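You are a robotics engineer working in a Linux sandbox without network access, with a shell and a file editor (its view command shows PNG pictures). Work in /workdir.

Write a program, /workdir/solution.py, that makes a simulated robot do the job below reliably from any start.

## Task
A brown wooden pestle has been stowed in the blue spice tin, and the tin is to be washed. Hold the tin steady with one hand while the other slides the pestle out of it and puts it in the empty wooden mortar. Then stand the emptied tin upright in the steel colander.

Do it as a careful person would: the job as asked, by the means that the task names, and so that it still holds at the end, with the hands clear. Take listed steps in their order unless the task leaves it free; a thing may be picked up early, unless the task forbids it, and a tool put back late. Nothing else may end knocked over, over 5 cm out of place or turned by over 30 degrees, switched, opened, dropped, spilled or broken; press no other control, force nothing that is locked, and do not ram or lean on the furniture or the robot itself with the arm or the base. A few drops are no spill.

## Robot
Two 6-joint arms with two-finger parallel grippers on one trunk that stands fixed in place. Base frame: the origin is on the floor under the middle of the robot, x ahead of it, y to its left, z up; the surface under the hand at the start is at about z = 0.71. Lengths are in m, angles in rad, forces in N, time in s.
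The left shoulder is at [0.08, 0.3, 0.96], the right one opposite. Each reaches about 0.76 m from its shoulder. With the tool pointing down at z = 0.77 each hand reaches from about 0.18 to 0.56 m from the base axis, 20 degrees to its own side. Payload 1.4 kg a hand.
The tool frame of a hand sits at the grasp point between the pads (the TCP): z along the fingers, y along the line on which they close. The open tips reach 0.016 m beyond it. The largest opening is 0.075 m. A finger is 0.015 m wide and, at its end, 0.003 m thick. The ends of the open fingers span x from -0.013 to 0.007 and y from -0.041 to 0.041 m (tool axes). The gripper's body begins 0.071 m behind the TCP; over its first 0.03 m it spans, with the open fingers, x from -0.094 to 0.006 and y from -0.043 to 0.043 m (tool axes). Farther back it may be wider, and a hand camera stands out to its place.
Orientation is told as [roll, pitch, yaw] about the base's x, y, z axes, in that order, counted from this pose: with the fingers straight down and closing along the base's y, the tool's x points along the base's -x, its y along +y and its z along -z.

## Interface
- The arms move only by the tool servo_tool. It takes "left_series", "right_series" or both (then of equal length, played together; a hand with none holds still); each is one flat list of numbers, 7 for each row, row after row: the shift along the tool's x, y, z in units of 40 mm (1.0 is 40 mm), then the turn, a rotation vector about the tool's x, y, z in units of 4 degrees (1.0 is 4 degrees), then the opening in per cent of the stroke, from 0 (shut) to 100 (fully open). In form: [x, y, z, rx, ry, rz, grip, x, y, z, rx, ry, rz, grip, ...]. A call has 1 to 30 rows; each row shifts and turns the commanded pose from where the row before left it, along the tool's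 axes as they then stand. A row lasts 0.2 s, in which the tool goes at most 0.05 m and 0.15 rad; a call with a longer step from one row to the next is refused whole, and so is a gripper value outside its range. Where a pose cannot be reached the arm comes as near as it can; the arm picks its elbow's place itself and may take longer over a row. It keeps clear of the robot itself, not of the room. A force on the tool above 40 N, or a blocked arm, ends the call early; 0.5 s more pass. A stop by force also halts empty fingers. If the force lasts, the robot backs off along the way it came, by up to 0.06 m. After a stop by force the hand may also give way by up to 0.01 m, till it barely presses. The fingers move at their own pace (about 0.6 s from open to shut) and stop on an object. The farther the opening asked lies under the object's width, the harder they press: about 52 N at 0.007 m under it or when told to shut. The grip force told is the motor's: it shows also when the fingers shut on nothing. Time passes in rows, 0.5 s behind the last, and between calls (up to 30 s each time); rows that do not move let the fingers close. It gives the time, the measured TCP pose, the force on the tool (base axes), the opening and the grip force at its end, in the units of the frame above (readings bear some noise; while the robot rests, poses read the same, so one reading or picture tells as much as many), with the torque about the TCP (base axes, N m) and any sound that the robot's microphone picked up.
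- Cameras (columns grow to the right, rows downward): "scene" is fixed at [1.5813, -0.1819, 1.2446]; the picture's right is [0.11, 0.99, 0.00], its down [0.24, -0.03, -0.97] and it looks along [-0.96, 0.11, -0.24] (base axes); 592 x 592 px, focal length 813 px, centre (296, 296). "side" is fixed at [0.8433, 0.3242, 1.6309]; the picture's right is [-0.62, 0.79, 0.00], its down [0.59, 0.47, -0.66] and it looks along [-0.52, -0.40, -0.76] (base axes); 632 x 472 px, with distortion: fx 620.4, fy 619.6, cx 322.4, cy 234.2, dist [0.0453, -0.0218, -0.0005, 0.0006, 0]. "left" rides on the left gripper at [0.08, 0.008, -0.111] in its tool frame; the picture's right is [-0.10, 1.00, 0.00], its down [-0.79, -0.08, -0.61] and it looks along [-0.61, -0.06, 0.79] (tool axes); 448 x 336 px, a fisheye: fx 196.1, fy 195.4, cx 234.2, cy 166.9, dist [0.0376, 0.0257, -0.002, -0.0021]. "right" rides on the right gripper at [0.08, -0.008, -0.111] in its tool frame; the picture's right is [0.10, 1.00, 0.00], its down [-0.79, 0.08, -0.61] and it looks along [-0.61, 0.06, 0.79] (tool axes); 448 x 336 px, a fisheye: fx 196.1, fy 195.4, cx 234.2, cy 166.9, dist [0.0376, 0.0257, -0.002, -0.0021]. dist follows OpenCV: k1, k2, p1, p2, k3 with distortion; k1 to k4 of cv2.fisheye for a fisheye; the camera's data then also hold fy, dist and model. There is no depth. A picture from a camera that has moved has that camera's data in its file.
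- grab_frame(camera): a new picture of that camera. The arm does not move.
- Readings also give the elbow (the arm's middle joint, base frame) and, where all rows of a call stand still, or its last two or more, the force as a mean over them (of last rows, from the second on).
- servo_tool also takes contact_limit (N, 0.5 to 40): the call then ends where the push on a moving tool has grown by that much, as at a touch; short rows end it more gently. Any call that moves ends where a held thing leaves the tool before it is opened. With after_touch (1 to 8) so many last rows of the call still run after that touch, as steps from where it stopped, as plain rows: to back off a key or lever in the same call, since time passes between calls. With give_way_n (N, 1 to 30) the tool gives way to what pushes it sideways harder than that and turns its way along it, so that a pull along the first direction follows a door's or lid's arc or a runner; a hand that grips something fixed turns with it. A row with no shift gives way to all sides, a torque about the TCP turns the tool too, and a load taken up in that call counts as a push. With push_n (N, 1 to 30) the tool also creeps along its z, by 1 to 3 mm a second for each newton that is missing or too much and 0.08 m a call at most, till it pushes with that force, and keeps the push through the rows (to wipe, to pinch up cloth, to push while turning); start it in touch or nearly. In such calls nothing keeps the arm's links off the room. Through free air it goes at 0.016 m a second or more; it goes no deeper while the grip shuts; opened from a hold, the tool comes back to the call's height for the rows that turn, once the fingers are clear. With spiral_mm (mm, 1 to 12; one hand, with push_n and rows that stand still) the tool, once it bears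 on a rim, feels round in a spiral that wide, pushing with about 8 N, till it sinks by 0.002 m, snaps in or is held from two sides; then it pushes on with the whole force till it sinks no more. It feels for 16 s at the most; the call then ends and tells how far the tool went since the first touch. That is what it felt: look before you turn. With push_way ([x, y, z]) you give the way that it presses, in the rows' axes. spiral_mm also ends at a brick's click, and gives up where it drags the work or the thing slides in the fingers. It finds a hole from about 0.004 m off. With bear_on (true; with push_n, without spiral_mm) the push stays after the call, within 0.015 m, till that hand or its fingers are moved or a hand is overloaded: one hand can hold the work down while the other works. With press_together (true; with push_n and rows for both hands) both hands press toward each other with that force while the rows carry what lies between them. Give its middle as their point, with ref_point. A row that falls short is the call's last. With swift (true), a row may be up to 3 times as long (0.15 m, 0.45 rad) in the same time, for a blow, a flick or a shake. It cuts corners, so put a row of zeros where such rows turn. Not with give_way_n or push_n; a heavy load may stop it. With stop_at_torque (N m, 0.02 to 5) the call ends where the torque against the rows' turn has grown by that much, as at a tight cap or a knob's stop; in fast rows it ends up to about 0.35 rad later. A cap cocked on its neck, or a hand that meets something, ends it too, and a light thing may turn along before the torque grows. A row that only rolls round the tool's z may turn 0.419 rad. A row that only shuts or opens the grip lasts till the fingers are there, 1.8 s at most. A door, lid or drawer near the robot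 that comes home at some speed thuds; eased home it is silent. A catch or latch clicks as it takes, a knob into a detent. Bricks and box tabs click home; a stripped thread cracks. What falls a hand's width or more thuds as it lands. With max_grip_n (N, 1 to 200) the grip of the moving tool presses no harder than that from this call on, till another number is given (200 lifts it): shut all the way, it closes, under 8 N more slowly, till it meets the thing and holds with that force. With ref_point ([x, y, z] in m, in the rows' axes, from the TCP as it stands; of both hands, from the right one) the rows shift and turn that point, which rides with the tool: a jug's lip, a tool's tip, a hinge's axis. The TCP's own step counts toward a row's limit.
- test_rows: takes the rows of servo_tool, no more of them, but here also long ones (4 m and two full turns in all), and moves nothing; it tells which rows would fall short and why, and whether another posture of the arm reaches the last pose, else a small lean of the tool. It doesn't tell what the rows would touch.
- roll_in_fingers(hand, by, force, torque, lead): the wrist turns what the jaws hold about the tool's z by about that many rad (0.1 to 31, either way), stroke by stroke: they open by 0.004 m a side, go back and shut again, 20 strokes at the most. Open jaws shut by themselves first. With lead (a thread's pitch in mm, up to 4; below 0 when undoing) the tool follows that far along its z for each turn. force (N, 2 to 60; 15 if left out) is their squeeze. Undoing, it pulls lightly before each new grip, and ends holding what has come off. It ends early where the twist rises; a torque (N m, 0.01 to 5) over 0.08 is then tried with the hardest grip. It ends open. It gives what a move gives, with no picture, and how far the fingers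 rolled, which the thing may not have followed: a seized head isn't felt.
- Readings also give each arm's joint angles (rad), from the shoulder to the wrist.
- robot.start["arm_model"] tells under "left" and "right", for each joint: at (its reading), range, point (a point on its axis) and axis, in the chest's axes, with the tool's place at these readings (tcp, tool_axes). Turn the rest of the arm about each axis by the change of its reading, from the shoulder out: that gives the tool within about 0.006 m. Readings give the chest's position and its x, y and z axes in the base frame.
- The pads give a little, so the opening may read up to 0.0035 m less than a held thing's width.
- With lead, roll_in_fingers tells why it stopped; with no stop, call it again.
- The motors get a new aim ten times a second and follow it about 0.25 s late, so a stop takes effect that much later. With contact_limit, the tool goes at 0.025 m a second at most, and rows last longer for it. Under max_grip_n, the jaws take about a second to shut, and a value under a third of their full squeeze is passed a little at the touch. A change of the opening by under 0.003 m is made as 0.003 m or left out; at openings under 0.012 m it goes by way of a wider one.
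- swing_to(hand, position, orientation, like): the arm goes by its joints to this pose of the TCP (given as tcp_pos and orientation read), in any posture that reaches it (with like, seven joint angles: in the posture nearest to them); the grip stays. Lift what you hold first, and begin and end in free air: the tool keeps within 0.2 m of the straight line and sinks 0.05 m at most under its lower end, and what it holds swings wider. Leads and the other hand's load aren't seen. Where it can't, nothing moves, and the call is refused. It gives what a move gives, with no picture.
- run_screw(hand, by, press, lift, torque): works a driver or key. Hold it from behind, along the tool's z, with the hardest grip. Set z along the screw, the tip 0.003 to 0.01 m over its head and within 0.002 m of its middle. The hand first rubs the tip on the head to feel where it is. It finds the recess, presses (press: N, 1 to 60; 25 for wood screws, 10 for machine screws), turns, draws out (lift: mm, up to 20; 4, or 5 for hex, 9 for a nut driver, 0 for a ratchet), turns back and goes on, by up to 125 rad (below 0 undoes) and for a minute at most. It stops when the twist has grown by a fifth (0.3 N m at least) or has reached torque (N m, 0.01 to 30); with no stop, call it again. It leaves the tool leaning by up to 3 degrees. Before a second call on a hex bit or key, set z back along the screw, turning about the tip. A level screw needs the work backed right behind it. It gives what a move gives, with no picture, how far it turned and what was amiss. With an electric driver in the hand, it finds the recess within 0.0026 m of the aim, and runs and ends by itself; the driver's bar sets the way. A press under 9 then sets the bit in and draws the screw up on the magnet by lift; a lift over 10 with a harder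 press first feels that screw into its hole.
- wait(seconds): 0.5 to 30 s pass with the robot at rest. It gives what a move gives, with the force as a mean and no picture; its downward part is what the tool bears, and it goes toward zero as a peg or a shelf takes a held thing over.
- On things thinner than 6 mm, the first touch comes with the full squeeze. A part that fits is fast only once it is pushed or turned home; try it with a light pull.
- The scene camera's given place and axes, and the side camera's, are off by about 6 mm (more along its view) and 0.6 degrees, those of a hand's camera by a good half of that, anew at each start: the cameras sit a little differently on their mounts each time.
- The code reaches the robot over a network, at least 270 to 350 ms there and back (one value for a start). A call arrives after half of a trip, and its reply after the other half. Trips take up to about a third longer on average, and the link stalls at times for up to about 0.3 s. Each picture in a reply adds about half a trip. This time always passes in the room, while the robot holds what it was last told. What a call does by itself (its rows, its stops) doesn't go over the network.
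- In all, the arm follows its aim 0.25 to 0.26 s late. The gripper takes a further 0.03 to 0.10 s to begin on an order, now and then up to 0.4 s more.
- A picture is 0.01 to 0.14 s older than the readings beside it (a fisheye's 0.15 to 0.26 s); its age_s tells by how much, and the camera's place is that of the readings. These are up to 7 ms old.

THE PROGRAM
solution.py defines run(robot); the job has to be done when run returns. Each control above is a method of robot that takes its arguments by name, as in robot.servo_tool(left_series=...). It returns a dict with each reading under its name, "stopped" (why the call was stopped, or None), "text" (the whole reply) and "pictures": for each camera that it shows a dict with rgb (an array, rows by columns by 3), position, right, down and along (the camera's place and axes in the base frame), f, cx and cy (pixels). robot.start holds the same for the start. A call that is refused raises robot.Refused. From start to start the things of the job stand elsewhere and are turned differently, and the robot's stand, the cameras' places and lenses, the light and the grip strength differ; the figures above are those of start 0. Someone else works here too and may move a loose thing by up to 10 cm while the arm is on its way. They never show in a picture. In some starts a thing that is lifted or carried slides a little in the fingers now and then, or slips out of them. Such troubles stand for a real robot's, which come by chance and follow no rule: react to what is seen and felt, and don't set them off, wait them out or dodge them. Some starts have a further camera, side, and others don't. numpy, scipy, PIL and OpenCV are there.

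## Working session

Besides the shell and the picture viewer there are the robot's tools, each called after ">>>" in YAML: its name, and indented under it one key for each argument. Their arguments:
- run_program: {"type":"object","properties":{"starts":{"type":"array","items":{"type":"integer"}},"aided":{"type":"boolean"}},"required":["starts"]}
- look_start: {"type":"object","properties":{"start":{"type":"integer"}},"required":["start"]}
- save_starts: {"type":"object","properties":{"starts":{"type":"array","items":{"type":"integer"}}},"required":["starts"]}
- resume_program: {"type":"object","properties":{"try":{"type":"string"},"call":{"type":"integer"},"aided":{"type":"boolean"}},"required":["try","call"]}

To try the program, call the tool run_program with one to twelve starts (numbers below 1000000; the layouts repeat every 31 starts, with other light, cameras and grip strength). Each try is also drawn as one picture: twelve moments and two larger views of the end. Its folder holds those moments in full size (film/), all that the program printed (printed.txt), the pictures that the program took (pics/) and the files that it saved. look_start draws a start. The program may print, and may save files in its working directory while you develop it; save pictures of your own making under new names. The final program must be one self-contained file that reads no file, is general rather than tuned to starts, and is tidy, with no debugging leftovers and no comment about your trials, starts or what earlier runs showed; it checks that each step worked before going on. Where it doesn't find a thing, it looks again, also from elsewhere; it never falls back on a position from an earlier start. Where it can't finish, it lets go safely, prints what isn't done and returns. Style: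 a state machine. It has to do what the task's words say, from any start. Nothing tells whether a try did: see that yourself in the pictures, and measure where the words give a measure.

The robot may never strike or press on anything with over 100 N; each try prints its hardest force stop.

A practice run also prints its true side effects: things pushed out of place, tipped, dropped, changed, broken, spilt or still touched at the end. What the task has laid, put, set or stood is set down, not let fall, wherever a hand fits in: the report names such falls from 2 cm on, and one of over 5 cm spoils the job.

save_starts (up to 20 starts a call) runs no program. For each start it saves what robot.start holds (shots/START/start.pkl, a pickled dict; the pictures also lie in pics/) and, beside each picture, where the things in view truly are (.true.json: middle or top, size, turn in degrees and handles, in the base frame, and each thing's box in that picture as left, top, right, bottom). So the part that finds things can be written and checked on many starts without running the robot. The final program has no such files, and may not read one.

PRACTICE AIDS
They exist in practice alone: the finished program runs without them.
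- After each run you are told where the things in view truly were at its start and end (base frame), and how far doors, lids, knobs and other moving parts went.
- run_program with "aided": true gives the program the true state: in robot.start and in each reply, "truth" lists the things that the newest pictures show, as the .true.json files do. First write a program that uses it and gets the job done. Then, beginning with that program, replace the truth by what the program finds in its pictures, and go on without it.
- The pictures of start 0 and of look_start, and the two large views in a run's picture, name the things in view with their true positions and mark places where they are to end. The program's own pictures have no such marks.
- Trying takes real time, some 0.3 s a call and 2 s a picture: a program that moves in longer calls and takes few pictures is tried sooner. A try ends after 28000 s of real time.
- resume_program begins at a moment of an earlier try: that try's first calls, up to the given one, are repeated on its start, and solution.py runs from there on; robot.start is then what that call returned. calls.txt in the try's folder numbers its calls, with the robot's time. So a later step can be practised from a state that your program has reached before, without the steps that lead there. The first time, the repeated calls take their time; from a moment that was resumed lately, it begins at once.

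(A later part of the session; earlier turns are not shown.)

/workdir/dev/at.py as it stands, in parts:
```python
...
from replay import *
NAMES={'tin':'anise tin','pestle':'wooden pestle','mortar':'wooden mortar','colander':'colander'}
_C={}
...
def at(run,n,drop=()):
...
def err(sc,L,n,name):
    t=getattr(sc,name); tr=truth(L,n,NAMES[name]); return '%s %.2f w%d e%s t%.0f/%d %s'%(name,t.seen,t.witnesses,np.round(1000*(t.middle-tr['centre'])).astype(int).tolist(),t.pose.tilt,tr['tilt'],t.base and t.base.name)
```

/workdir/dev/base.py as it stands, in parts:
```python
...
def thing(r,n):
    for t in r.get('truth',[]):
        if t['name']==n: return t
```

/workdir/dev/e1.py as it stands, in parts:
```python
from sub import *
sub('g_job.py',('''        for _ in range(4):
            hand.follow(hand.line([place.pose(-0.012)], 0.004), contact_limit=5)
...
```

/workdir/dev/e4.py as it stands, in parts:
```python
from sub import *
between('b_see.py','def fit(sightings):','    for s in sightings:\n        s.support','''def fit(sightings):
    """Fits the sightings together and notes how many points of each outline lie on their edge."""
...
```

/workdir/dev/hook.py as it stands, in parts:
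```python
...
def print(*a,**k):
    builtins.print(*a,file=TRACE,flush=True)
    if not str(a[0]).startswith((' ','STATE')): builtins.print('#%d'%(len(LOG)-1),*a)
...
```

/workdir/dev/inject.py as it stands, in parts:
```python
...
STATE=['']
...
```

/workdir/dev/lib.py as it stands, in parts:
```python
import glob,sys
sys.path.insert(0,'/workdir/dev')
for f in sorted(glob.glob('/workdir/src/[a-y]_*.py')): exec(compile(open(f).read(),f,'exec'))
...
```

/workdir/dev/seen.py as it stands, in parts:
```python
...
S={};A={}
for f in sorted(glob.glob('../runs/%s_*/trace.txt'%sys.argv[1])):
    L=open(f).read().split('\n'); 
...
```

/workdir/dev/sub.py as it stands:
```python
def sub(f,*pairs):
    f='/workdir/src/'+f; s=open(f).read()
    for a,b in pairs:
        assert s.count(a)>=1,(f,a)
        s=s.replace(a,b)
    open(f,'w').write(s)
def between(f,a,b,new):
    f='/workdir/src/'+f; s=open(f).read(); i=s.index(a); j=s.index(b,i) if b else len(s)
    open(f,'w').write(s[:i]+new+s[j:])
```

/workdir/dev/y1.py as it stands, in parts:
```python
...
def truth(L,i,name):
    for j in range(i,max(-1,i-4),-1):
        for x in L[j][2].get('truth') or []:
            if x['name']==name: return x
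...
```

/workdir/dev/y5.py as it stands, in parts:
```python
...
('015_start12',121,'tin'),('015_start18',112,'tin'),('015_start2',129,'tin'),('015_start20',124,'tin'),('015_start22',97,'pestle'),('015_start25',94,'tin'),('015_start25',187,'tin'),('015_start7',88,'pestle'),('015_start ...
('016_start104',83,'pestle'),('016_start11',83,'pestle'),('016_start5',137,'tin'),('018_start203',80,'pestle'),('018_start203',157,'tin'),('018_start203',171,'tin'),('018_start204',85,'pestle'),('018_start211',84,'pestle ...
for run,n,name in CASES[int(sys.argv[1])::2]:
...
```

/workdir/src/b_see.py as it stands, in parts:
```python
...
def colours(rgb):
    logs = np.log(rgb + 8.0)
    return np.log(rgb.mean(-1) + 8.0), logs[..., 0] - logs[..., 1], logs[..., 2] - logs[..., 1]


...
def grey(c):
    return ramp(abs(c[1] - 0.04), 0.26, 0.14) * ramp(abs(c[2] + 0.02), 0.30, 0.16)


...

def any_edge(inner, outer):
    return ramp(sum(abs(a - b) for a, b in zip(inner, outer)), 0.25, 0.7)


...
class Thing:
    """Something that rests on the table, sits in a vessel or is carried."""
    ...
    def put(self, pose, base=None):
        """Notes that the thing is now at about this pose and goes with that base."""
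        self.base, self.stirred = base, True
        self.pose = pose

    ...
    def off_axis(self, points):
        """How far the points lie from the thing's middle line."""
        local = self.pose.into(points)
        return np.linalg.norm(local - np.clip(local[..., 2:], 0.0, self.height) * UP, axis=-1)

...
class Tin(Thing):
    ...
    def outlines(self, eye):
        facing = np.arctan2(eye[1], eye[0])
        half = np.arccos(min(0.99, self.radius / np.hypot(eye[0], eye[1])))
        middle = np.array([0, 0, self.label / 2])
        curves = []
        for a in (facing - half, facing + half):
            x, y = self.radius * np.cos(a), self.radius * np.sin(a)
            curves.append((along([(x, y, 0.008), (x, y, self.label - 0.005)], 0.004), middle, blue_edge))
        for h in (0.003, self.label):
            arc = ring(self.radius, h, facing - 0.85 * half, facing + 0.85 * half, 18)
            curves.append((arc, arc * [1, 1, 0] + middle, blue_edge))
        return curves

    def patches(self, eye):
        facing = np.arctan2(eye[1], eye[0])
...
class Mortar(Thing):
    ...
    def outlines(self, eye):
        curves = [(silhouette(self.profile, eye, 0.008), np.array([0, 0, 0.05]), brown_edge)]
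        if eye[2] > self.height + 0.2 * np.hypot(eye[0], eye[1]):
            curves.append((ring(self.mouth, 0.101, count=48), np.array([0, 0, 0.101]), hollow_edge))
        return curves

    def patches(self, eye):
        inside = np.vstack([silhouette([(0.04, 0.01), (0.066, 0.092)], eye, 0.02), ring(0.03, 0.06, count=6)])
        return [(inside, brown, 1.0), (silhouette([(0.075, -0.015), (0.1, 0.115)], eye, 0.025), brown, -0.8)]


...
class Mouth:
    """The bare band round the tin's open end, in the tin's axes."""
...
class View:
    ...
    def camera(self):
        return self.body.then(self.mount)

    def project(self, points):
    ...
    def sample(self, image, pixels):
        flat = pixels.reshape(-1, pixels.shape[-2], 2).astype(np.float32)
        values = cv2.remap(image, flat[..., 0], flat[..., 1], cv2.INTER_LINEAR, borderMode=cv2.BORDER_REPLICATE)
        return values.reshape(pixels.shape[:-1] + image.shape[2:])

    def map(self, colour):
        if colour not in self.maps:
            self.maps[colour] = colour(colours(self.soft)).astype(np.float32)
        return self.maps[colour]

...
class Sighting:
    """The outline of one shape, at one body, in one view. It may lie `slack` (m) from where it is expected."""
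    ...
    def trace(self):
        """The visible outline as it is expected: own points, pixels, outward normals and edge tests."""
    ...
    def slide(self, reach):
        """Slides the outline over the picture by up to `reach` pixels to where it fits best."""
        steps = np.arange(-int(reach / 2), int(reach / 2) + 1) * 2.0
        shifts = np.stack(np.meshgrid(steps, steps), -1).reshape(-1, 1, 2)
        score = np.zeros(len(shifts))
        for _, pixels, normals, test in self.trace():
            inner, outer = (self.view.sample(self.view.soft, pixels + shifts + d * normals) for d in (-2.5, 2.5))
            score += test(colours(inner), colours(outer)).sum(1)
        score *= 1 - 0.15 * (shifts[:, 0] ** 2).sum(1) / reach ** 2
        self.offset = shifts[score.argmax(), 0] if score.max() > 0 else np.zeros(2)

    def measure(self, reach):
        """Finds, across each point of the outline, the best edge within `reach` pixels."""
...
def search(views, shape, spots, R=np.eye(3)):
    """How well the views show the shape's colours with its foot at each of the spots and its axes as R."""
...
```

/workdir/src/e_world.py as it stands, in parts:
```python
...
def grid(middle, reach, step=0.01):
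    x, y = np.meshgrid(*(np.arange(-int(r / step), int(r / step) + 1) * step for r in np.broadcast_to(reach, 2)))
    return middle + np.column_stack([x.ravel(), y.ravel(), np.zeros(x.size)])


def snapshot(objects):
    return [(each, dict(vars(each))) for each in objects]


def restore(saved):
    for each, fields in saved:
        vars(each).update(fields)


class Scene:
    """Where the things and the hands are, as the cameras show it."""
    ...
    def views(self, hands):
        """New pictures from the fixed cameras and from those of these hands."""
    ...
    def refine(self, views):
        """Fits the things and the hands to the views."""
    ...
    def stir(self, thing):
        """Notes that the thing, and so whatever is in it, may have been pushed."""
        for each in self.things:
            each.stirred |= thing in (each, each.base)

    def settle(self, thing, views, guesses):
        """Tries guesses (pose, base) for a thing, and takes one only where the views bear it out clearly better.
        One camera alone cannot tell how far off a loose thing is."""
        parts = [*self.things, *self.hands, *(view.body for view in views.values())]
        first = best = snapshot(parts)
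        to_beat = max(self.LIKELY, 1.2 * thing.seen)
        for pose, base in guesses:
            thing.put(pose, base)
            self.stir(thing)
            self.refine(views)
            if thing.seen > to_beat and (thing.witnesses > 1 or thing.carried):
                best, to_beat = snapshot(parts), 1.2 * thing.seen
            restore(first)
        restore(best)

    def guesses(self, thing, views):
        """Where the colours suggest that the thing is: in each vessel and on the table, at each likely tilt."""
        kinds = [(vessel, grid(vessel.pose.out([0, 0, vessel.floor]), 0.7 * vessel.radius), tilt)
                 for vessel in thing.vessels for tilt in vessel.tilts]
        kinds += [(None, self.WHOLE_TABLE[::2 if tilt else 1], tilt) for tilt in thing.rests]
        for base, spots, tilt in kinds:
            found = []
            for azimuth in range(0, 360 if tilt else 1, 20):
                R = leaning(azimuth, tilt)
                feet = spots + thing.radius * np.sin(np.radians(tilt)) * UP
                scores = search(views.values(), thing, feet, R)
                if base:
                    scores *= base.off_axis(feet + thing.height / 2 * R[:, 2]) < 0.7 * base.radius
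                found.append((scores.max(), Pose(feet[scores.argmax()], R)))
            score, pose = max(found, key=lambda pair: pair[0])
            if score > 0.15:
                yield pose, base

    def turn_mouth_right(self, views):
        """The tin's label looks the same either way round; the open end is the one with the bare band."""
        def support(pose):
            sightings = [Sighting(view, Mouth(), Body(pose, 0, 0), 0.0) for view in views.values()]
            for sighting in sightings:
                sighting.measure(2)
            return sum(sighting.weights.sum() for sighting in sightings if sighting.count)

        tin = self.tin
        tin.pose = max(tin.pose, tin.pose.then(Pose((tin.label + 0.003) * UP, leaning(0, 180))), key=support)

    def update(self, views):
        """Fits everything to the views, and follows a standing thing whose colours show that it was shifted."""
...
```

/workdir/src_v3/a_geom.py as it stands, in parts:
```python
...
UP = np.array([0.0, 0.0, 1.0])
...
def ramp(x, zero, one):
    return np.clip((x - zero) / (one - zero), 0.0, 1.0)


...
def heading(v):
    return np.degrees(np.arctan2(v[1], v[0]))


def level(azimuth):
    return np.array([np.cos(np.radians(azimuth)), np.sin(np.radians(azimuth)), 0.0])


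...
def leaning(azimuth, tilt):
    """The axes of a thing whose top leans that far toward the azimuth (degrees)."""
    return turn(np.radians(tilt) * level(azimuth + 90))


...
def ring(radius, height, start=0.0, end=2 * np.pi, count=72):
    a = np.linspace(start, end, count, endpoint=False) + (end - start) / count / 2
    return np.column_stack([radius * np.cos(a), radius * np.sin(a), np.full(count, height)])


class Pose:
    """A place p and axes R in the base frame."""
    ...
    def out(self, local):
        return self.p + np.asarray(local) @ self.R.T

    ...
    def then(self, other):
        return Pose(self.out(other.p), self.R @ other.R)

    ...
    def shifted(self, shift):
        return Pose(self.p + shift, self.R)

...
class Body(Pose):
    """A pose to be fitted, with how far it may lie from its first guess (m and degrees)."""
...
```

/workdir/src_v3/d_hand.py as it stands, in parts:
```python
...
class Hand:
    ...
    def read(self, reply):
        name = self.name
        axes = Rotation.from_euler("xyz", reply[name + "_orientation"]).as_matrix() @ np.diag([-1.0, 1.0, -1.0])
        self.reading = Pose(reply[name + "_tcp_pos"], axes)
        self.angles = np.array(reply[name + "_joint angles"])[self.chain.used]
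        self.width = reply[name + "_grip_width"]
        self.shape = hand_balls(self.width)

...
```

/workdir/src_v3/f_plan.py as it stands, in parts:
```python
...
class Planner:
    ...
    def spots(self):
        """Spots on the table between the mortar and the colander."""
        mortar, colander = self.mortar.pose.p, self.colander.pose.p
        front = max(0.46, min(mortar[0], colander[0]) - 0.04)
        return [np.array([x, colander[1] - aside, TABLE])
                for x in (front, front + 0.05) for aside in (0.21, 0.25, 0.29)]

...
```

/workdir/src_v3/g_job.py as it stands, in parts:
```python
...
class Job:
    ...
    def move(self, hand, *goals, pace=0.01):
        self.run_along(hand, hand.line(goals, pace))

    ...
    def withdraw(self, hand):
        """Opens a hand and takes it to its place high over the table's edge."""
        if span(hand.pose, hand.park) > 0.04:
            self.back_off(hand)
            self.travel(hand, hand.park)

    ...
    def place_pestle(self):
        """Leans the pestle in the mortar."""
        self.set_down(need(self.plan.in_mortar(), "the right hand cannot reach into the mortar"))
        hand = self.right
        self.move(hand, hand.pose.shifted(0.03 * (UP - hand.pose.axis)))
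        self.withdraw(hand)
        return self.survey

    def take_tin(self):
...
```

```bash
cd /workdir/dev; cat > /tmp/e2.py <<'EOF'
import sys; sys.path.insert(0,'/workdir/dev')
from sub import *
sub('e_world.py',("(thing.witnesses > 1 or thing.carried)","(thing.base or thing.witnesses > 1)"),
("One camera alone cannot tell how far off a loose thing is.","On the open table it takes two cameras: to one alone, something nearer may look the same."))
EOF
python /tmp/e2.py; cat > var1.py <<'EOF'
import lib
def settle(self, thing, views, guesses):
    parts = [*self.things, *self.hands, *(view.body for view in views.values())]
    first = best = snapshot(parts)
    to_beat = max(self.LIKELY, 1.2 * thing.seen)
    for pose, base in guesses:
        thing.put(pose, base)
        for k in (3,1):
            self.stir(thing); thing.k=k
            self.refine(views)
        if thing.seen > to_beat and (thing.base or thing.witnesses > 1):
            best, to_beat = snapshot(parts), 1.2 * thing.seen
        restore(first)
    restore(best)
Scene.settle=settle
Thing.k=1
def body(self):
    if self.carried:
        return Body(self.pose, 0.008, 4.0)
    if self.standing:
        return Body(self.pose, np.multiply((1, 1, 0), 0.03 if self.stirred else 0.003), 0.0)
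    shift, angle = (self.k*np.array([0.006, 0.006, 0.006 if self.base else 0.002/self.k]), self.k*4.0) if self.stirred else (np.full(3, 0.001), 0.3)
    if self.base and self.pose.tilt < 12 and abs(self.local.p[2] - self.base.floor) < 0.02:
        on_floor = Pose([*self.local.p[:2], self.base.floor], self.local.R)
        return Body(self.base.pose.then(on_floor), shift * (1, 1, 0), angle)
    return Body(self.pose, shift, angle)
Thing.body=body
EOF
(OMP_NUM_THREADS=1 timeout 570 python y5.py 0 var1.py >s1.txt 2>&1 &  OMP_NUM_THREADS=1 timeout 570 python y5.py 1 var1.py >s2.txt 2>&1; wait); sort s1.txt s2.txt
```

```text
013 29 91 pes  0.41 w4 e[3, -5, 1] t50/49 mortar 12s                0.36 w3 e[-15, -22, 8] t46/49 mortar 1s            
013 7 104 pes  0.65 w3 e[4, 8, -2] t51/50 mortar 12s                0.69 w2 e[6, 7, -1] t51/50 mortar 9s               
014 1 122 tin  0.72 w4 e[-1, -2, -3] t89/91 None 10s                0.75 w3 e[1, -4, -2] t89/91 None 9s                
014 14 73 pes  0.01 w0 e[430, 1250, 1103] t25/91 None 14s           0.02 w0 e[431, 1249, 1103] t25/91 None 11s         
014 15 69 pes  0.73 w3 e[-3, 4, 1] t90/91 None 13s                  0.79 w2 e[2, -2, -2] t91/91 None 11s               
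014 19 66 pes  0.03 w1 e[600, 418, 923] t35/91 None 14s             0.05 w1 e[606, 424, 923] t36/91 None 10s           
014 2 128 tin  0.70 w4 e[-6, 5, -4] t92/91 None 9s                  0.69 w3 e[-5, 3, -3] t92/91 None 7s                
015 12 121 tin  0.57 w4 e[-7, 0, -3] t90/91 None 10s                 0.55 w3 e[-6, 0, -3] t90/91 None 8s                
015 18 112 tin  0.51 w3 e[-5, 0, -3] t93/91 None 8s                
015 2 129 tin  0.68 w4 e[-8, 9, -2] t91/91 None 11s                 0.66 w3 e[-7, 9, -2] t91/91 None 8s                
015 20 124 tin  0.66 w4 e[-8, 1, -2] t90/91 None 11s                 0.67 w3 e[-6, 0, -2] t89/91 None 8s                
015 22 97 pes  0.50 w4 e[-2, 2, -3] t89/91 None 14s                 0.48 w3 e[4, 0, -2] t90/91 None 10s                
015 25 187 tin  0.55 w3 e[-4, -1, 0] t3/0 colander 10s             
015 25 94 tin  0.61 w3 e[3, 0, -3] t91/91 None 8s                 
015 7 167 tin  0.63 w4 e[-4, 2, -4] t90/91 None 11s                 0.64 w3 e[0, 3, -2] t90/91 None 7s                 
015 7 88 pes  0.40 w3 e[-17, 10, 10] t44/50 mortar 1s              0.63 w2 e[9, 4, -1] t51/50 mortar 11s              
016 104 83 pes  0.49 w3 e[-2, 4, -2] t50/50 mortar 14s               0.50 w2 e[-2, 6, -1] t50/50 mortar 10s             
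016 11 83 pes  0.25 w2 e[-25, 5, 2] t51/50 mortar 12s               0.34 w2 e[-25, 6, 3] t52/50 mortar 11s             
016 5 137 tin  0.66 w4 e[3, -6, -8] t1/0 colander 13s               0.56 w3 e[2, -6, 0] t3/0 colander 9s               
018 203 157 tin  0.27 w3 e[-22, 25, -16] t18/36 colander 12s          0.03 w0 e[2, -14, 69] t0/36 None 10s               
018 203 171 tin  0.29 w4 e[-5, 0, -3] t37/36 colander 13s             0.37 w2 e[0, -5, -8] t35/36 colander 10s           
018 203 80 pes  0.60 w2 e[4, 3, -4] t50/50 mortar 13s                0.54 w1 e[-1, 9, -5] t52/50 mortar 9s              
018 204 85 pes  0.40 w4 e[-1, -11, 6] t46/49 mortar 1s               0.47 w3 e[-23, 10, 5] t57/49 mortar 11s            
018 211 84 pes  0.29 w3 e[-13, -16, -2] t10/7 tin 13s                0.30 w2 e[39, -290, -89] t88/7 None 10s            
019 1 61 pes  0.38 w2 e[7, -12, -1] t8/0 tin 13s                   0.33 w1 e[18, -13, 0] t3/0 tin 10s                 
019 5 116 pes  0.34 w2 e[13, -7, 2] t47/50 mortar 1s                0.61 w2 e[4, -1, -3] t49/50 mortar 1s              
019 5 176 tin  0.73 w4 e[6, -1, -4] t47/48 colander 17s             0.73 w3 e[9, -1, -4] t47/48 colander 12s           
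019 5 61 pes  0.49 w2 e[5, -10, -2] t12/7 tin 16s                  0.54 w1 e[7, -10, -1] t7/7 tin 13s                 
019 8 88 pes  0.37 w3 e[-5, -7, -10] t43/49 mortar 1s              0.39 w2 e[-5, -7, -10] t43/49 mortar 1s            
```

```bash
cd /workdir/dev; cat > y6.py <<'EOF'
from at import *
sc,L=at('018_start203',157); V=sc.views(); sc.refine(V); t=sc.tin; c=sc.colander
tr=truth(L,157,'anise tin'); print(tr)
ims=[]
for v in V.values():
    p=v.project(np.array(tr['centre'])).astype(int); w=int(0.14*v.focal/np.linalg.norm(v.camera.p-t.middle))
    a=np.pad(v.lens['rgb'][...,::-1],((200,200),(200,200),(0,0))); b=np.pad((255*v.map(blue)).astype(np.uint8),200)
    cut=lambda im:cv2.resize(im[p[1]+200-w:p[1]+200+w,p[0]+200-w:p[0]+200+w],(300,300))
    ims.append(np.vstack([cut(a),cv2.cvtColor(cut(b),cv2.COLOR_GRAY2BGR)]))
cv2.imwrite('m1.png',np.hstack(ims))
for tilt in (20,35,55):
  for az in range(0,360,20):
    R=leaning(az,tilt); feet=grid(c.pose.out([0,0,c.floor]),0.7*c.radius)+t.radius*np.sin(np.radians(tilt))*UP
    s=search(V.values(),t,feet,R)*(c.off_axis(feet+t.height/2*R[:,2])<0.7*c.radius); f=feet[s.argmax()]
    if s.max()>0.2: print(tilt,az,round(s.max(),2),np.round(1000*(f+0.08*R[:,2]-tr['centre'])),[round(float(search([v],t,f[None],R)[0]),2) for v in V.values()])
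EOF
python y6.py
```

```text
{'name': 'anise tin', 'centre': [0.354, 0.291, 0.817], 'size': [0.072, 0.072, 0.16], 'yaw': -83.0, 'tilt': 36, 'foot_top_z': [0.722, 0.911]}
20 0 0.38 [ 2. 27.  2.] [0.04, 0.43, -0.0, 0.44]
20 20 0.36 [-0. 36.  2.] [0.06, 0.47, 0.0, 0.37]
20 40 0.37 [ 5. 34.  2.] [0.09, 0.43, 0.0, 0.37]
20 60 0.37 [-22.  10.   2.] [0.17, 0.34, 0.0, 0.36]
20 80 0.39 [-21.   4.   2.] [0.18, 0.37, 0.0, 0.41]
20 100 0.4 [-21.   4.   2.] [0.2, 0.4, 0.0, 0.38]
20 120 0.36 [-19.  10.   2.] [0.17, 0.39, 0.0, 0.33]
20 140 0.37 [-7. 24.  2.] [0.06, 0.45, 0.0, 0.3]
20 160 0.45 [-12.  16.   2.] [0.16, 0.48, 0.0, 0.32]
20 180 0.49 [-13.  17.   2.] [0.11, 0.49, 0.0, 0.36]
20 200 0.5 [-12.  17.   2.] [0.17, 0.49, 0.0, 0.37]
20 220 0.49 [-17.  19.   2.] [0.11, 0.5, 0.0, 0.46]
20 240 0.46 [-19.   3.   2.] [0.12, 0.5, -0.0, 0.48]
20 260 0.45 [-11.  -0.   2.] [0.13, 0.52, -0.0, 0.51]
20 280 0.44 [-11.  10.   2.] [0.12, 0.54, -0.0, 0.5]
20 300 0.43 [-2. 13.  2.] [0.1, 0.48, 0.0, 0.5]
20 320 0.41 [5. 9. 2.] [0.05, 0.51, -0.0, 0.47]
20 340 0.4 [-0. 17.  2.] [0.12, 0.44, -0.0, 0.46]
35 0 0.31 [10. 37.  1.] [0.03, 0.4, 0.0, 0.4]
35 20 0.31 [17. 42.  1.] [0.05, 0.41, 0.0, 0.35]
35 40 0.31 [-1. 26.  1.] [0.09, 0.33, 0.0, 0.36]
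35 60 0.32 [-13. -14.   1.] [0.14, 0.32, -0.0, 0.39]
35 80 0.36 [-28. -18.   1.] [0.04, 0.37, 0.0, 0.39]
35 100 0.36 [-4.  2.  1.] [0.2, 0.43, 0.0, 0.3]
35 120 0.35 [-19.  -4.   1.] [0.24, 0.4, 0.0, 0.29]
35 140 0.38 [-11.  -4.   1.] [0.24, 0.43, 0.0, 0.31]
35 160 0.35 [ 1. 12.  1.] [0.18, 0.45, 0.0, 0.35]
35 180 0.4 [-2. 27.  1.] [0.2, 0.4, 0.0, 0.39]
35 200 0.43 [-9. 21.  1.] [0.17, 0.44, 0.0, 0.38]
35 220 0.41 [-21.   7.   1.] [0.14, 0.5, 0.0, 0.38]
35 240 0.42 [-9.  7.  1.] [0.13, 0.5, 0.0, 0.37]
35 260 0.38 [-4.  1.  1.] [0.07, 0.47, -0.0, 0.43]
35 280 0.41 [-8.  1.  1.] [0.07, 0.49, -0.0, 0.47]
35 300 0.36 [-13.   7.   1.] [0.06, 0.46, -0.0, 0.44]
35 320 0.36 [-1. 17.  1.] [0.04, 0.45, -0.0, 0.51]
35 340 0.33 [27. 11.  1.] [0.07, 0.52, 0.0, 0.25]
55 0 0.26 [ 30.  47. -10.] [0.03, 0.39, 0.0, 0.28]
55 20 0.25 [ 26.  39. -10.] [0.04, 0.32, 0.0, 0.25]
55 40 0.26 [ 14.  29. -10.] [0.1, 0.29, 0.0, 0.29]
55 60 0.34 [ -3.  13. -10.] [0.18, 0.33, 0.0, 0.4]
55 80 0.37 [-14.   1. -10.] [0.09, 0.41, 0.0, 0.42]
55 100 0.34 [ -7.   1. -10.] [0.12, 0.39, 0.0, 0.32]
55 120 0.33 [  1.  -7. -10.] [0.1, 0.39, 0.0, 0.36]
55 140 0.34 [ -6. -11. -10.] [0.14, 0.42, 0.0, 0.33]
55 160 0.31 [  3.   9. -10.] [0.1, 0.4, 0.0, 0.31]
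55 180 0.34 [-21.  17. -10.] [0.11, 0.44, 0.0, 0.23]
55 200 0.36 [  3.   4. -10.] [0.17, 0.47, 0.0, 0.26]
55 220 0.35 [-26.   4. -10.] [0.06, 0.5, 0.0, 0.31]
55 240 0.35 [-29. -10. -10.] [0.1, 0.47, 0.0, 0.25]
55 260 0.27 [ 23. -28. -10.] [0.12, 0.37, 0.0, 0.22]
55 280 0.27 [ 16. -38. -10.] [0.04, 0.36, 0.0, 0.3]
55 300 0.31 [  7. -10. -10.] [0.11, 0.36, 0.0, 0.36]
55 320 0.24 [ 14.   4. -10.] [0.11, 0.2, -0.0, 0.33]
55 340 0.28 [ 26.  24. -10.] [0.06, 0.42, -0.0, 0.28]
```

View /workdir/dev/m1.png

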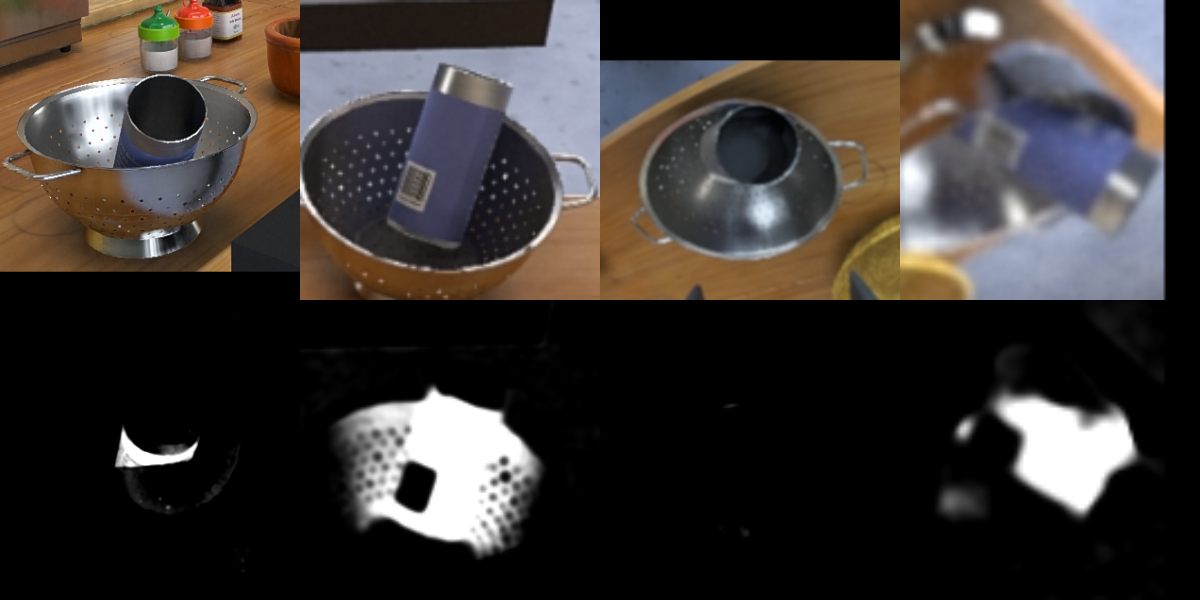

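```bash
cd /workdir; for d in runs/01[0-9]_start*; do s=$(grep -h "slipped\|slid in\|injected" $d/printed.txt | sed 's/^#[0-9]* //' | cut -c1-50 | tr '\n' '|'); [ -n "$s" ] && echo "$d $s"; done | grep -v injected | cut -c6-200; ls -d runs/01[0-9]_start* | wc -l; grep -l injected runs/01*/printed.txt | wc -l
```

```text
012_start5 place_tin: the tin slipped out of the left hand|
016_start107 take_tin: the tin slid in the fingers|take_tin: the tin slid in the fingers|take_tin: the tin slid in the fingers|
016_start5 place_tin: the tin slipped out of the left hand|
016_start7 take_tin: the tin slid in the fingers|
017_start203 place_tin: the tin slipped out of the left hand|
017_start204 draw_pestle: the pestle slipped out of the right h|take_tin: the tin slid in the fingers|
017_start211 take_tin: the tin slid in the fingers|take_tin: the tin slid in the fingers|
018_start203 take_tin: the tin slid in the fingers|place_tin: the tin slipped out of the left hand|
018_start211 draw_pestle: the pestle slipped out of the right h|
019_start21 take_tin: the tin slid in the fingers|take_tin: the tin slid in the fingers|
96
24
```

```bash
cd /workdir/dev; cat > y7.py <<'EOF'
from at import *
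run,n,name,drop=sys.argv[1],int(sys.argv[2]),sys.argv[3],sys.argv[4:]
sc,L=at(run,n,drop); V=sc.views(); sc.refine(V); t=getattr(sc,name); c=sc.colander if name=='tin' else sc.mortar
tr=truth(L,n,NAMES[name]); print(tr)
def escore(v,shape,pose,slack=0.01):
    s=Sighting(v,shape,Body(pose,0,0),slack); reach=max(3,slack*s.scale)
    steps = np.arange(-int(reach / 2), int(reach / 2) + 1) * 2.0
    shifts = np.stack(np.meshgrid(steps, steps), -1).reshape(-1, 1, 2); score = np.zeros(len(shifts))
    for _, pixels, normals, test in s.trace():
        inner, outer = (v.sample(v.soft, pixels + shifts + d * normals) for d in (-2.5, 2.5))
        score += test(colours(inner), colours(outer)).sum(1)
    return score.max()
out=[]; t0=time.time()
for tilt in c.tilts:
  for az in range(0,360 if tilt else 1,20):
    R=leaning(az,tilt); feet=grid(c.pose.out([0,0,c.floor]),0.7*c.radius)+t.radius*np.sin(np.radians(tilt))*UP
    s=search(V.values(),t,feet,R)*(c.off_axis(feet+t.height/2*R[:,2])<0.7*c.radius); f=feet[s.argmax()]
    e=[round(escore(v,t,Pose(f,R))) for v in V.values()]; m=[round(escore(v,Mouth(),Pose(f,R))) for v in V.values()] if name=='tin' else []
    out.append((sum(e),tilt,az,round(s.max(),2),np.round(1000*(f+t.height/2*R[:,2]-tr['centre'])),e,m,sum(e)+sum(m)))
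for o in sorted(out,key=lambda o:-o[0])[:7]: print(*o)
print(time.time()-t0)
EOF
python y7.py 018_start203 157 tin; python y7.py 018_start203 157 tin side; python y7.py 016_start11 83 pestle;  python y7.py 018_start203 80 pestle side
```

```text
{'name': 'anise tin', 'centre': [0.354, 0.291, 0.817], 'size': [0.072, 0.072, 0.16], 'yaw': -83.0, 'tilt': 36, 'foot_top_z': [0.722, 0.911]}
90 35 160 0.35 [ 1. 12.  1.] [19, 27, 0, 44] [30, 13, 25, 2] 160
87 35 140 0.38 [-11.  -4.   1.] [26, 33, 0, 28] [27, 18, 29, 2] 163
87 35 180 0.4 [-2. 27.  1.] [14, 26, 0, 47] [23, 11, 27, 3] 151
72 35 200 0.43 [-9. 21.  1.] [6, 24, 0, 42] [16, 22, 18, 4] 132
70 55 140 0.34 [ -6. -11. -10.] [15, 26, 0, 29] [6, 16, 12, 6] 110
64 75 140 0.34 [ 15.  26. -30.] [22, 22, 0, 20] [12, 11, 6, 18] 111
60 55 120 0.33 [  1.  -7. -10.] [5, 19, 0, 36] [7, 18, 7, 13] 105
1.584632158279419
{'name': 'anise tin', 'centre': [0.354, 0.291, 0.817], 'size': [0.072, 0.072, 0.16], 'yaw': -83.0, 'tilt': 36, 'foot_top_z': [0.722, 0.911]}
61 35 140 0.24 [-1. -4.  1.] [24, 0, 37] [25, 29, 3] 118
61 35 180 0.3 [-2. 27.  1.] [14, 0, 47] [23, 27, 3] 114
49 35 160 0.25 [-9. 12.  1.] [17, 0, 32] [29, 28, 1] 107
47 35 200 0.29 [-9. 21.  1.] [6, 0, 41] [16, 18, 4] 85
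47 75 100 0.29 [  1.  33. -30.] [8, 0, 39] [10, 5, 14] 76
44 35 220 0.25 [-11.  17.   1.] [3, 0, 41] [13, 7, 8] 72
43 55 140 0.24 [  4. -31. -10.] [10, 0, 33] [11, 18, 21] 93
1.1990468502044678
{'name': 'wooden pestle', 'centre': [0.561, -0.285, 0.817], 'size': [0.046, 0.045, 0.224], 'yaw': -127.0, 'tilt': 50, 'foot_top_z': [0.726, 0.908]}
87 30 300 0.24 [51.  0. 27.] [2, 54, 3, 28] [] 87
76 48 320 0.23 [57.  5. 10.] [2, 40, 4, 30] [] 76
74 30 320 0.2 [46. -7. 27.] [3, 45, 1, 25] [] 74
70 48 340 0.24 [62. 10. 10.] [1, 37, 4, 28] [] 70
67 48 220 0.39 [-10. -15.  10.] [19, 25, 0, 23] [] 67
65 30 340 0.19 [ 16. -21.  27.] [4, 42, 0, 19] [] 65
64 30 200 0.34 [-19. -11.  27.] [14, 12, 0, 38] [] 64
0.7777767181396484
{'name': 'wooden pestle', 'centre': [0.448, -0.239, 0.818], 'size': [0.046, 0.045, 0.224], 'yaw': -142.0, 'tilt': 50, 'foot_top_z': [0.722, 0.913]}
46 48 260 0.44 [-17.  -7.   9.] [0, 0, 46] [] 46
45 48 300 0.24 [49. 13.  9.] [0, 9, 36] [] 45
43 48 320 0.27 [51. 12.  9.] [0, 6, 37] [] 43
39 48 240 0.44 [  6. -17.   9.] [0, 0, 39] [] 39
36 48 340 0.2 [45.  7.  9.] [0, 5, 31] [] 36
35 30 280 0.19 [27. -0. 26.] [0, 2, 33] [] 35
29 30 300 0.19 [-15.  -3.  26.] [0, 0, 29] [] 29
0.560112476348877
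```

```bash
cd /workdir/dev; cat > /tmp/e3.py <<'EOF'
import sys; sys.path.insert(0,'/workdir/dev')
from sub import *
sub('b_see.py',('''def any_edge(inner, outer):''','''def dark_edge(inner, outer):
    return grey(inner) * ramp(outer[0] - inner[0], 0.15, 0.5)


def any_edge(inner, outer):'''),
('''            curves.append((arc, arc * [1, 1, 0] + middle, blue_edge))
''','''            curves.append((arc, arc * [1, 1, 0] + middle, blue_edge))
        if eye[2] > self.height + np.hypot(eye[0], eye[1]):
            curves.append((ring(self.radius - 0.001, self.height, count=48), self.height * UP, dark_edge))
'''),
('''        """Slides the outline over the picture by up to `reach` pixels to where it fits best."""''',
'''        """Slides the outline over the picture by up to `reach` pixels to where it fits best, and tells how well."""'''),
('''        self.offset = shifts[score.argmax(), 0] if score.max() > 0 else np.zeros(2)
''','''        self.offset = shifts[score.argmax(), 0] if score.max() > 0 else np.zeros(2)
        return score.max()
'''))
between('e_world.py','    def guesses(','    def turn_mouth_right','''    def guesses(self, thing, views):
        """Where the thing may be, in each vessel and on the table, at each likely tilt:
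        of the poses that its colours suggest, the best one and the one whose outline fits best."""
        def outline_fit(pose):
            sightings = (Sighting(view, thing, Body(pose, 0, 0), 0.01) for view in views.values())
            return sum(s.slide(np.clip(s.slack * s.scale, 3, 20)) for s in sightings)

        kinds = [(vessel, grid(vessel.pose.out([0, 0, vessel.floor]), 0.7 * vessel.radius), tilt)
                 for vessel in thing.vessels for tilt in vessel.tilts]
        kinds += [(None, self.WHOLE_TABLE[::2 if tilt else 1], tilt) for tilt in thing.rests]
        for base, spots, tilt in kinds:
            found = {}
            for azimuth in range(0, 360 if tilt else 1, 20):
                R = leaning(azimuth, tilt)
                feet = spots + thing.heel * np.sin(np.radians(tilt)) ** 2 * UP
                scores = search(views.values(), thing, feet, R)
                if base:
                    scores *= base.off_axis(feet + thing.height / 2 * R[:, 2]) < 0.7 * base.radius
                if scores.max() > 0.15:
                    found[Pose(feet[scores.argmax()], R)] = scores.max()
            if found:
                for pose in dict.fromkeys([max(found, key=found.get), max(found, key=outline_fit)]):
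                    yield pose, base

''')
sub('e_world.py',("thing.heel * np.sin(np.radians(tilt)) ** 2 * UP","thing.radius * np.sin(np.radians(tilt)) * UP"))
EOF
python /tmp/e3.py; (OMP_NUM_THREADS=1 timeout 570 python y5.py 0 >s1.txt 2>&1 &  OMP_NUM_THREADS=1 timeout 570 python y5.py 1 >s2.txt 2>&1; wait); sort s1.txt s2.txt
```

```text
013 29 91 pes  0.41 w4 e[3, -5, 2] t51/49 mortar 11s                0.37 w3 e[-15, -22, 8] t46/49 mortar 1s            
013 7 104 pes  0.65 w3 e[3, 8, 0] t52/50 mortar 11s                 0.68 w2 e[5, 7, 1] t52/50 mortar 8s                
014 1 122 tin  0.73 w4 e[0, -3, -3] t89/91 None 9s                  0.75 w3 e[2, -4, -1] t89/91 None 7s                
014 14 73 pes  0.01 w0 e[430, 1250, 1103] t25/91 None 11s           0.02 w0 e[431, 1249, 1103] t25/91 None 8s          
014 15 69 pes  0.73 w3 e[-3, 4, 0] t89/91 None 11s                  0.80 w2 e[3, -4, -3] t90/91 None 9s                
014 19 66 pes  0.04 w1 e[600, 419, 924] t35/91 None 12s             0.05 w1 e[606, 424, 923] t36/91 None 9s            
014 2 128 tin  0.65 w4 e[-7, 7, -3] t90/91 None 10s                 0.65 w3 e[-6, 7, -3] t90/91 None 7s                
015 12 121 tin  0.49 w4 e[-8, 1, -3] t89/91 None 9s                  0.51 w3 e[-5, -1, -2] t90/91 None 7s               
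015 18 112 tin  0.41 w3 e[-5, -2, -5] t88/91 None 7s               
015 2 129 tin  0.61 w4 e[-8, 9, -2] t91/91 None 10s                 0.66 w3 e[-6, 7, -2] t93/91 None 7s                
015 20 124 tin  0.60 w4 e[-6, 1, -2] t89/91 None 9s                  0.59 w3 e[-5, 0, -1] t89/91 None 7s                
015 22 97 pes  0.58 w4 e[3, 4, -2] t91/91 None 12s                  0.62 w3 e[7, 2, -2] t90/91 None 10s                
015 25 187 tin  0.55 w3 e[-4, -1, 0] t3/0 colander 10s             
015 25 94 tin  0.49 w3 e[0, -4, -1] t90/91 None 7s                
015 7 167 tin  0.57 w4 e[-4, 3, -4] t89/91 None 11s                 0.63 w3 e[-1, 3, -2] t90/91 None 8s                
015 7 88 pes  0.40 w3 e[-17, 9, 10] t44/50 mortar 1s               0.62 w2 e[10, 6, 1] t52/50 mortar 9s               
016 104 83 pes  0.49 w3 e[-2, 4, 0] t51/50 mortar 13s                0.51 w2 e[-3, 6, 1] t51/50 mortar 10s              
016 11 83 pes  0.27 w2 e[-26, 4, 3] t52/50 mortar 14s               0.34 w2 e[-26, 4, 3] t52/50 mortar 12s             
016 5 137 tin  0.52 w4 e[3, -7, 0] t2/0 colander 14s                0.57 w3 e[3, -6, 0] t3/0 colander 10s              
018 203 157 tin  0.34 w4 e[2, 3, -6] t36/36 colander 15s              0.46 w3 e[1, -7, -6] t38/36 colander 11s           
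018 203 171 tin  0.36 w4 e[-3, -2, -5] t36/36 colander 1s             0.44 w3 e[-2, -3, -6] t36/36 colander 1s           
018 203 80 pes  0.58 w2 e[-4, 6, 0] t52/50 mortar 14s                0.45 w1 e[-16, 2, 9] t49/50 mortar 10s             
018 204 85 pes  0.39 w4 e[-1, -12, 6] t46/49 mortar 1s               0.46 w3 e[-22, 8, 2] t53/49 mortar 12s             
018 211 84 pes  0.60 w3 e[-5, -2, 0] t2/7 tin 13s                    0.52 w2 e[-8, -4, 0] t2/7 tin 10s                  
019 1 61 pes  0.46 w2 e[4, -5, 0] t4/0 tin 13s                     0.37 w1 e[15, -12, 0] t2/0 tin 10s                 
019 5 116 pes  0.49 w3 e[2, -13, 8] t49/50 mortar 13s               0.61 w2 e[4, 0, -4] t49/50 mortar 1s               
019 5 176 tin  0.73 w4 e[6, -1, -4] t47/48 colander 13s             0.67 w3 e[9, -2, -2] t48/48 colander 10s           
019 5 61 pes  0.52 w2 e[6, 0, 0] t4/7 tin 14s                      0.51 w1 e[-149, 188, -11] t54/7 colander 10s       
019 8 88 pes  0.30 w3 e[5, -4, 1] t52/49 mortar 12s                0.37 w2 e[0, 1, 1] t52/49 mortar 9s                
```

```bash
cd /workdir/dev; cat > /tmp/e4.py <<'EOF'
import sys; sys.path.insert(0,'/workdir/dev')
from sub import *
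sub('e_world.py',("(thing.base or thing.witnesses > 1)","(thing.witnesses > 1 or (base and best is first))"),
("On the open table it takes two cameras: to one alone, something nearer may look the same.","One camera alone cannot tell depth: it will only do for the first good guess in a vessel or a hand."))
sub('b_see.py',('''        if eye[2] > self.height + 0.2 * np.hypot(eye[0], eye[1]):
            curves.append((ring(self.mouth, 0.101, count=48), np.array([0, 0, 0.101]), hollow_edge))
        return curves
''','''        if eye[2] > self.height + 0.2 * np.hypot(eye[0], eye[1]):
            curves.append((ring(self.mouth, 0.101, count=48), np.array([0, 0, 0.101]), hollow_edge))
        return curves

    def seat(self, azimuth):
        """How a pestle comes to rest that leans toward the azimuth: on the rim, with its foot at the far wall."""
        return Pose(self.pose.out(0.035 * UP - 0.05 * level(azimuth)), leaning(azimuth, 50))
'''))
sub('g_job.py',('''        hand = self.right
        self.move(hand, hand.pose.shifted(0.03 * (UP - hand.pose.axis)))
        self.withdraw(hand)
''','''        hand = self.right
        self.move(hand, hand.pose.shifted(0.03 * (UP - hand.pose.axis)))
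        self.withdraw(hand)
        self.pestle.put(self.mortar.seat(heading(self.pestle.pose.axis)), self.mortar)
'''))
sub('f_plan.py',('''                for x in (front, front + 0.05) for aside in (0.21, 0.25, 0.29)]''',
'''                for x in (front, front + 0.05) for aside in (0.21, 0.25, 0.29) if colander[1] - aside > mortar[1]]'''))
EOF
python /tmp/e4.py; cat > y8.py <<'EOF'
# the survey after the pestle was placed, with and without the seat
from at import *
import re
for d in sorted(glob.glob('/workdir/runs/01[689]_*'))[int(sys.argv[1])::2]:
    run=d.split('/')[-1]; T=open(d+'/trace.txt').read(); m=re.search(r'STATE place_pestle.*?STATE (\w+) #\d+ cpu \d+\n  #(\d+) look',T,re.S)
    if not m or m[1]!='survey': continue
    n=int(m[2]); o=[]
    for seat,drop in ((0,()),(1,()),(1,('side',))):
        sc,L=at(run,n,drop); p=sc.pestle
        if seat: p.put(sc.mortar.seat(heading(p.pose.axis)),sc.mortar)
        b=np.round(1000*(p.middle-truth(L,n,NAMES['pestle'])['centre'])); V=sc.views(); sc.refine(V); sc.update(V); o.append(err(sc,L,n,'pestle')[7:-7].ljust(34))
    print(run,b,*o,flush=True)
EOF
(OMP_NUM_THREADS=1 timeout 570 python y8.py 0 >s1.txt 2>&1 &  OMP_NUM_THREADS=1 timeout 570 python y8.py 1 >s2.txt 2>&1; wait); sort s1.txt s2.txt
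```

```text
016_start102 [ 8. -1. -1.] 0.55 w4 e[9, -1, -1] t48/49        0.56 w4 e[4, 0, -2] t50/49         0.54 w3 e[-3, -2, -4] t51/49      
016_start103 [  5.  11. -37.] 0.55 w4 e[0, 1, -8] t37/3          0.39 w3 e[12, 15, -24] t41/38      0.29 w2 e[12, 14, -27] t44/38     
016_start104 [-4.  0. -1.] 0.18 w2 e[5, 13, 21] t34/50        0.49 w3 e[-3, 5, -2] t50/50        0.50 w2 e[-3, 6, -1] t50/50       
016_start107 [ 1.  3. -1.] 0.51 w3 e[-1, 3, -6] t47/50        0.49 w3 e[2, 5, -3] t50/50         0.51 w2 e[6, 4, -2] t50/50        
016_start108 [-7.  9. -1.] 0.42 w4 e[-1, -10, 5] t45/49       0.58 w4 e[0, 10, -2] t50/49        0.62 w3 e[0, 10, -2] t50/49       
016_start11 [-10.  -6.  -0.] 0.14 w2 e[-20, 3, 19] t33/50       0.25 w2 e[-11, -5, 0] t50/50       0.36 w2 e[-10, -4, 0] t50/50      
016_start110 [-3.  4. -0.] 0.56 w3 e[-6, 8, -4] t48/50        0.60 w3 e[-8, 12, -1] t51/50       0.66 w2 e[-6, 10, -2] t51/50      
016_start19 [-4. -0. -1.] 0.53 w4 e[-1, -6, -4] t45/49       0.55 w4 e[3, -4, -1] t49/49        0.68 w3 e[3, -4, -1] t49/49       
016_start24 [ 1.  7. -1.] 0.56 w3 e[7, 3, -4] t47/49         0.56 w3 e[7, 6, -1] t50/49         0.58 w2 e[9, 6, -1] t50/49        
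016_start28 [-7. -8. -1.] 0.51 w3 e[-8, -8, -2] t48/49       0.51 w3 e[-6, -9, 0] t50/49        0.46 w2 e[-6, -8, 0] t50/49       
016_start5 [ 2. -7. -1.] 0.43 w2 e[-5, -1, 2] t42/50        0.57 w3 e[4, -3, -1] t50/50        0.52 w2 e[6, -4, -1] t50/50       
016_start7 [ 4.  9. -1.] 0.62 w3 e[3, 5, -6] t48/50         0.59 w3 e[6, 4, -3] t51/50         0.59 w2 e[8, 4, -2] t50/50        
018_start203 [ 1.  1. -1.] 0.30 w2 e[24, 4, 21] t34/50        0.67 w2 e[1, 4, -3] t50/50         0.53 w1 e[-2, 6, -2] t51/50       
018_start204 [-14.   1.  -1.] 0.39 w4 e[-1, -12, 6] t46/49       0.52 w4 e[0, 8, -3] t50/49         0.49 w3 e[-2, 8, -3] t50/49       
018_start211 [ 2.  7. -1.] 0.66 w4 e[7, 10, -2] t49/49        0.66 w4 e[8, 10, -2] t50/49        0.70 w3 e[11, 10, -3] t50/49      
019_start1 [ 9. -2. -1.] 0.47 w4 e[2, -9, 4] t48/49         0.58 w4 e[3, 0, -2] t49/49         0.60 w3 e[4, -1, -1] t49/49       
019_start10 [-2.  1. -1.] 0.51 w3 e[1, 0, -5] t46/49         0.51 w3 e[2, 2, -2] t49/49         0.47 w2 e[1, 3, -1] t50/49        
019_start16 [-7. -0. -1.] 0.53 w4 e[-1, -6, -2] t48/49       0.55 w4 e[-1, -4, -2] t49/49       0.59 w3 e[-1, -7, -1] t49/49      
019_start203 [ 2.  1. -0.] 0.61 w2 e[-1, 1, -6] t46/50        0.62 w2 e[4, 4, -2] t50/50         0.53 w1 e[2, 5, -2] t51/50        
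019_start21 [-7.  9. -0.] 0.36 w3 e[-11, 4, 3] t46/50        0.50 w3 e[-4, 11, -2] t51/50       0.36 w2 e[-4, 11, -3] t51/50      
019_start211 [10.  6. -2.] 0.53 w3 e[2, 3, -9] t43/49         0.57 w4 e[6, 10, -2] t49/49        0.63 w3 e[9, 8, -2] t49/49        
019_start5 [15. -4. -1.] 0.26 w2 e[15, -9, -1] t46/50       0.53 w3 e[2, 0, -2] t50/50         0.63 w2 e[2, 0, -2] t50/50        
019_start8 [-2. -4. -1.] 0.16 w2 e[-10, -11, 2] t42/49      0.35 w3 e[-1, 1, -2] t50/49        0.38 w2 e[-1, 2, -2] t50/49       
```

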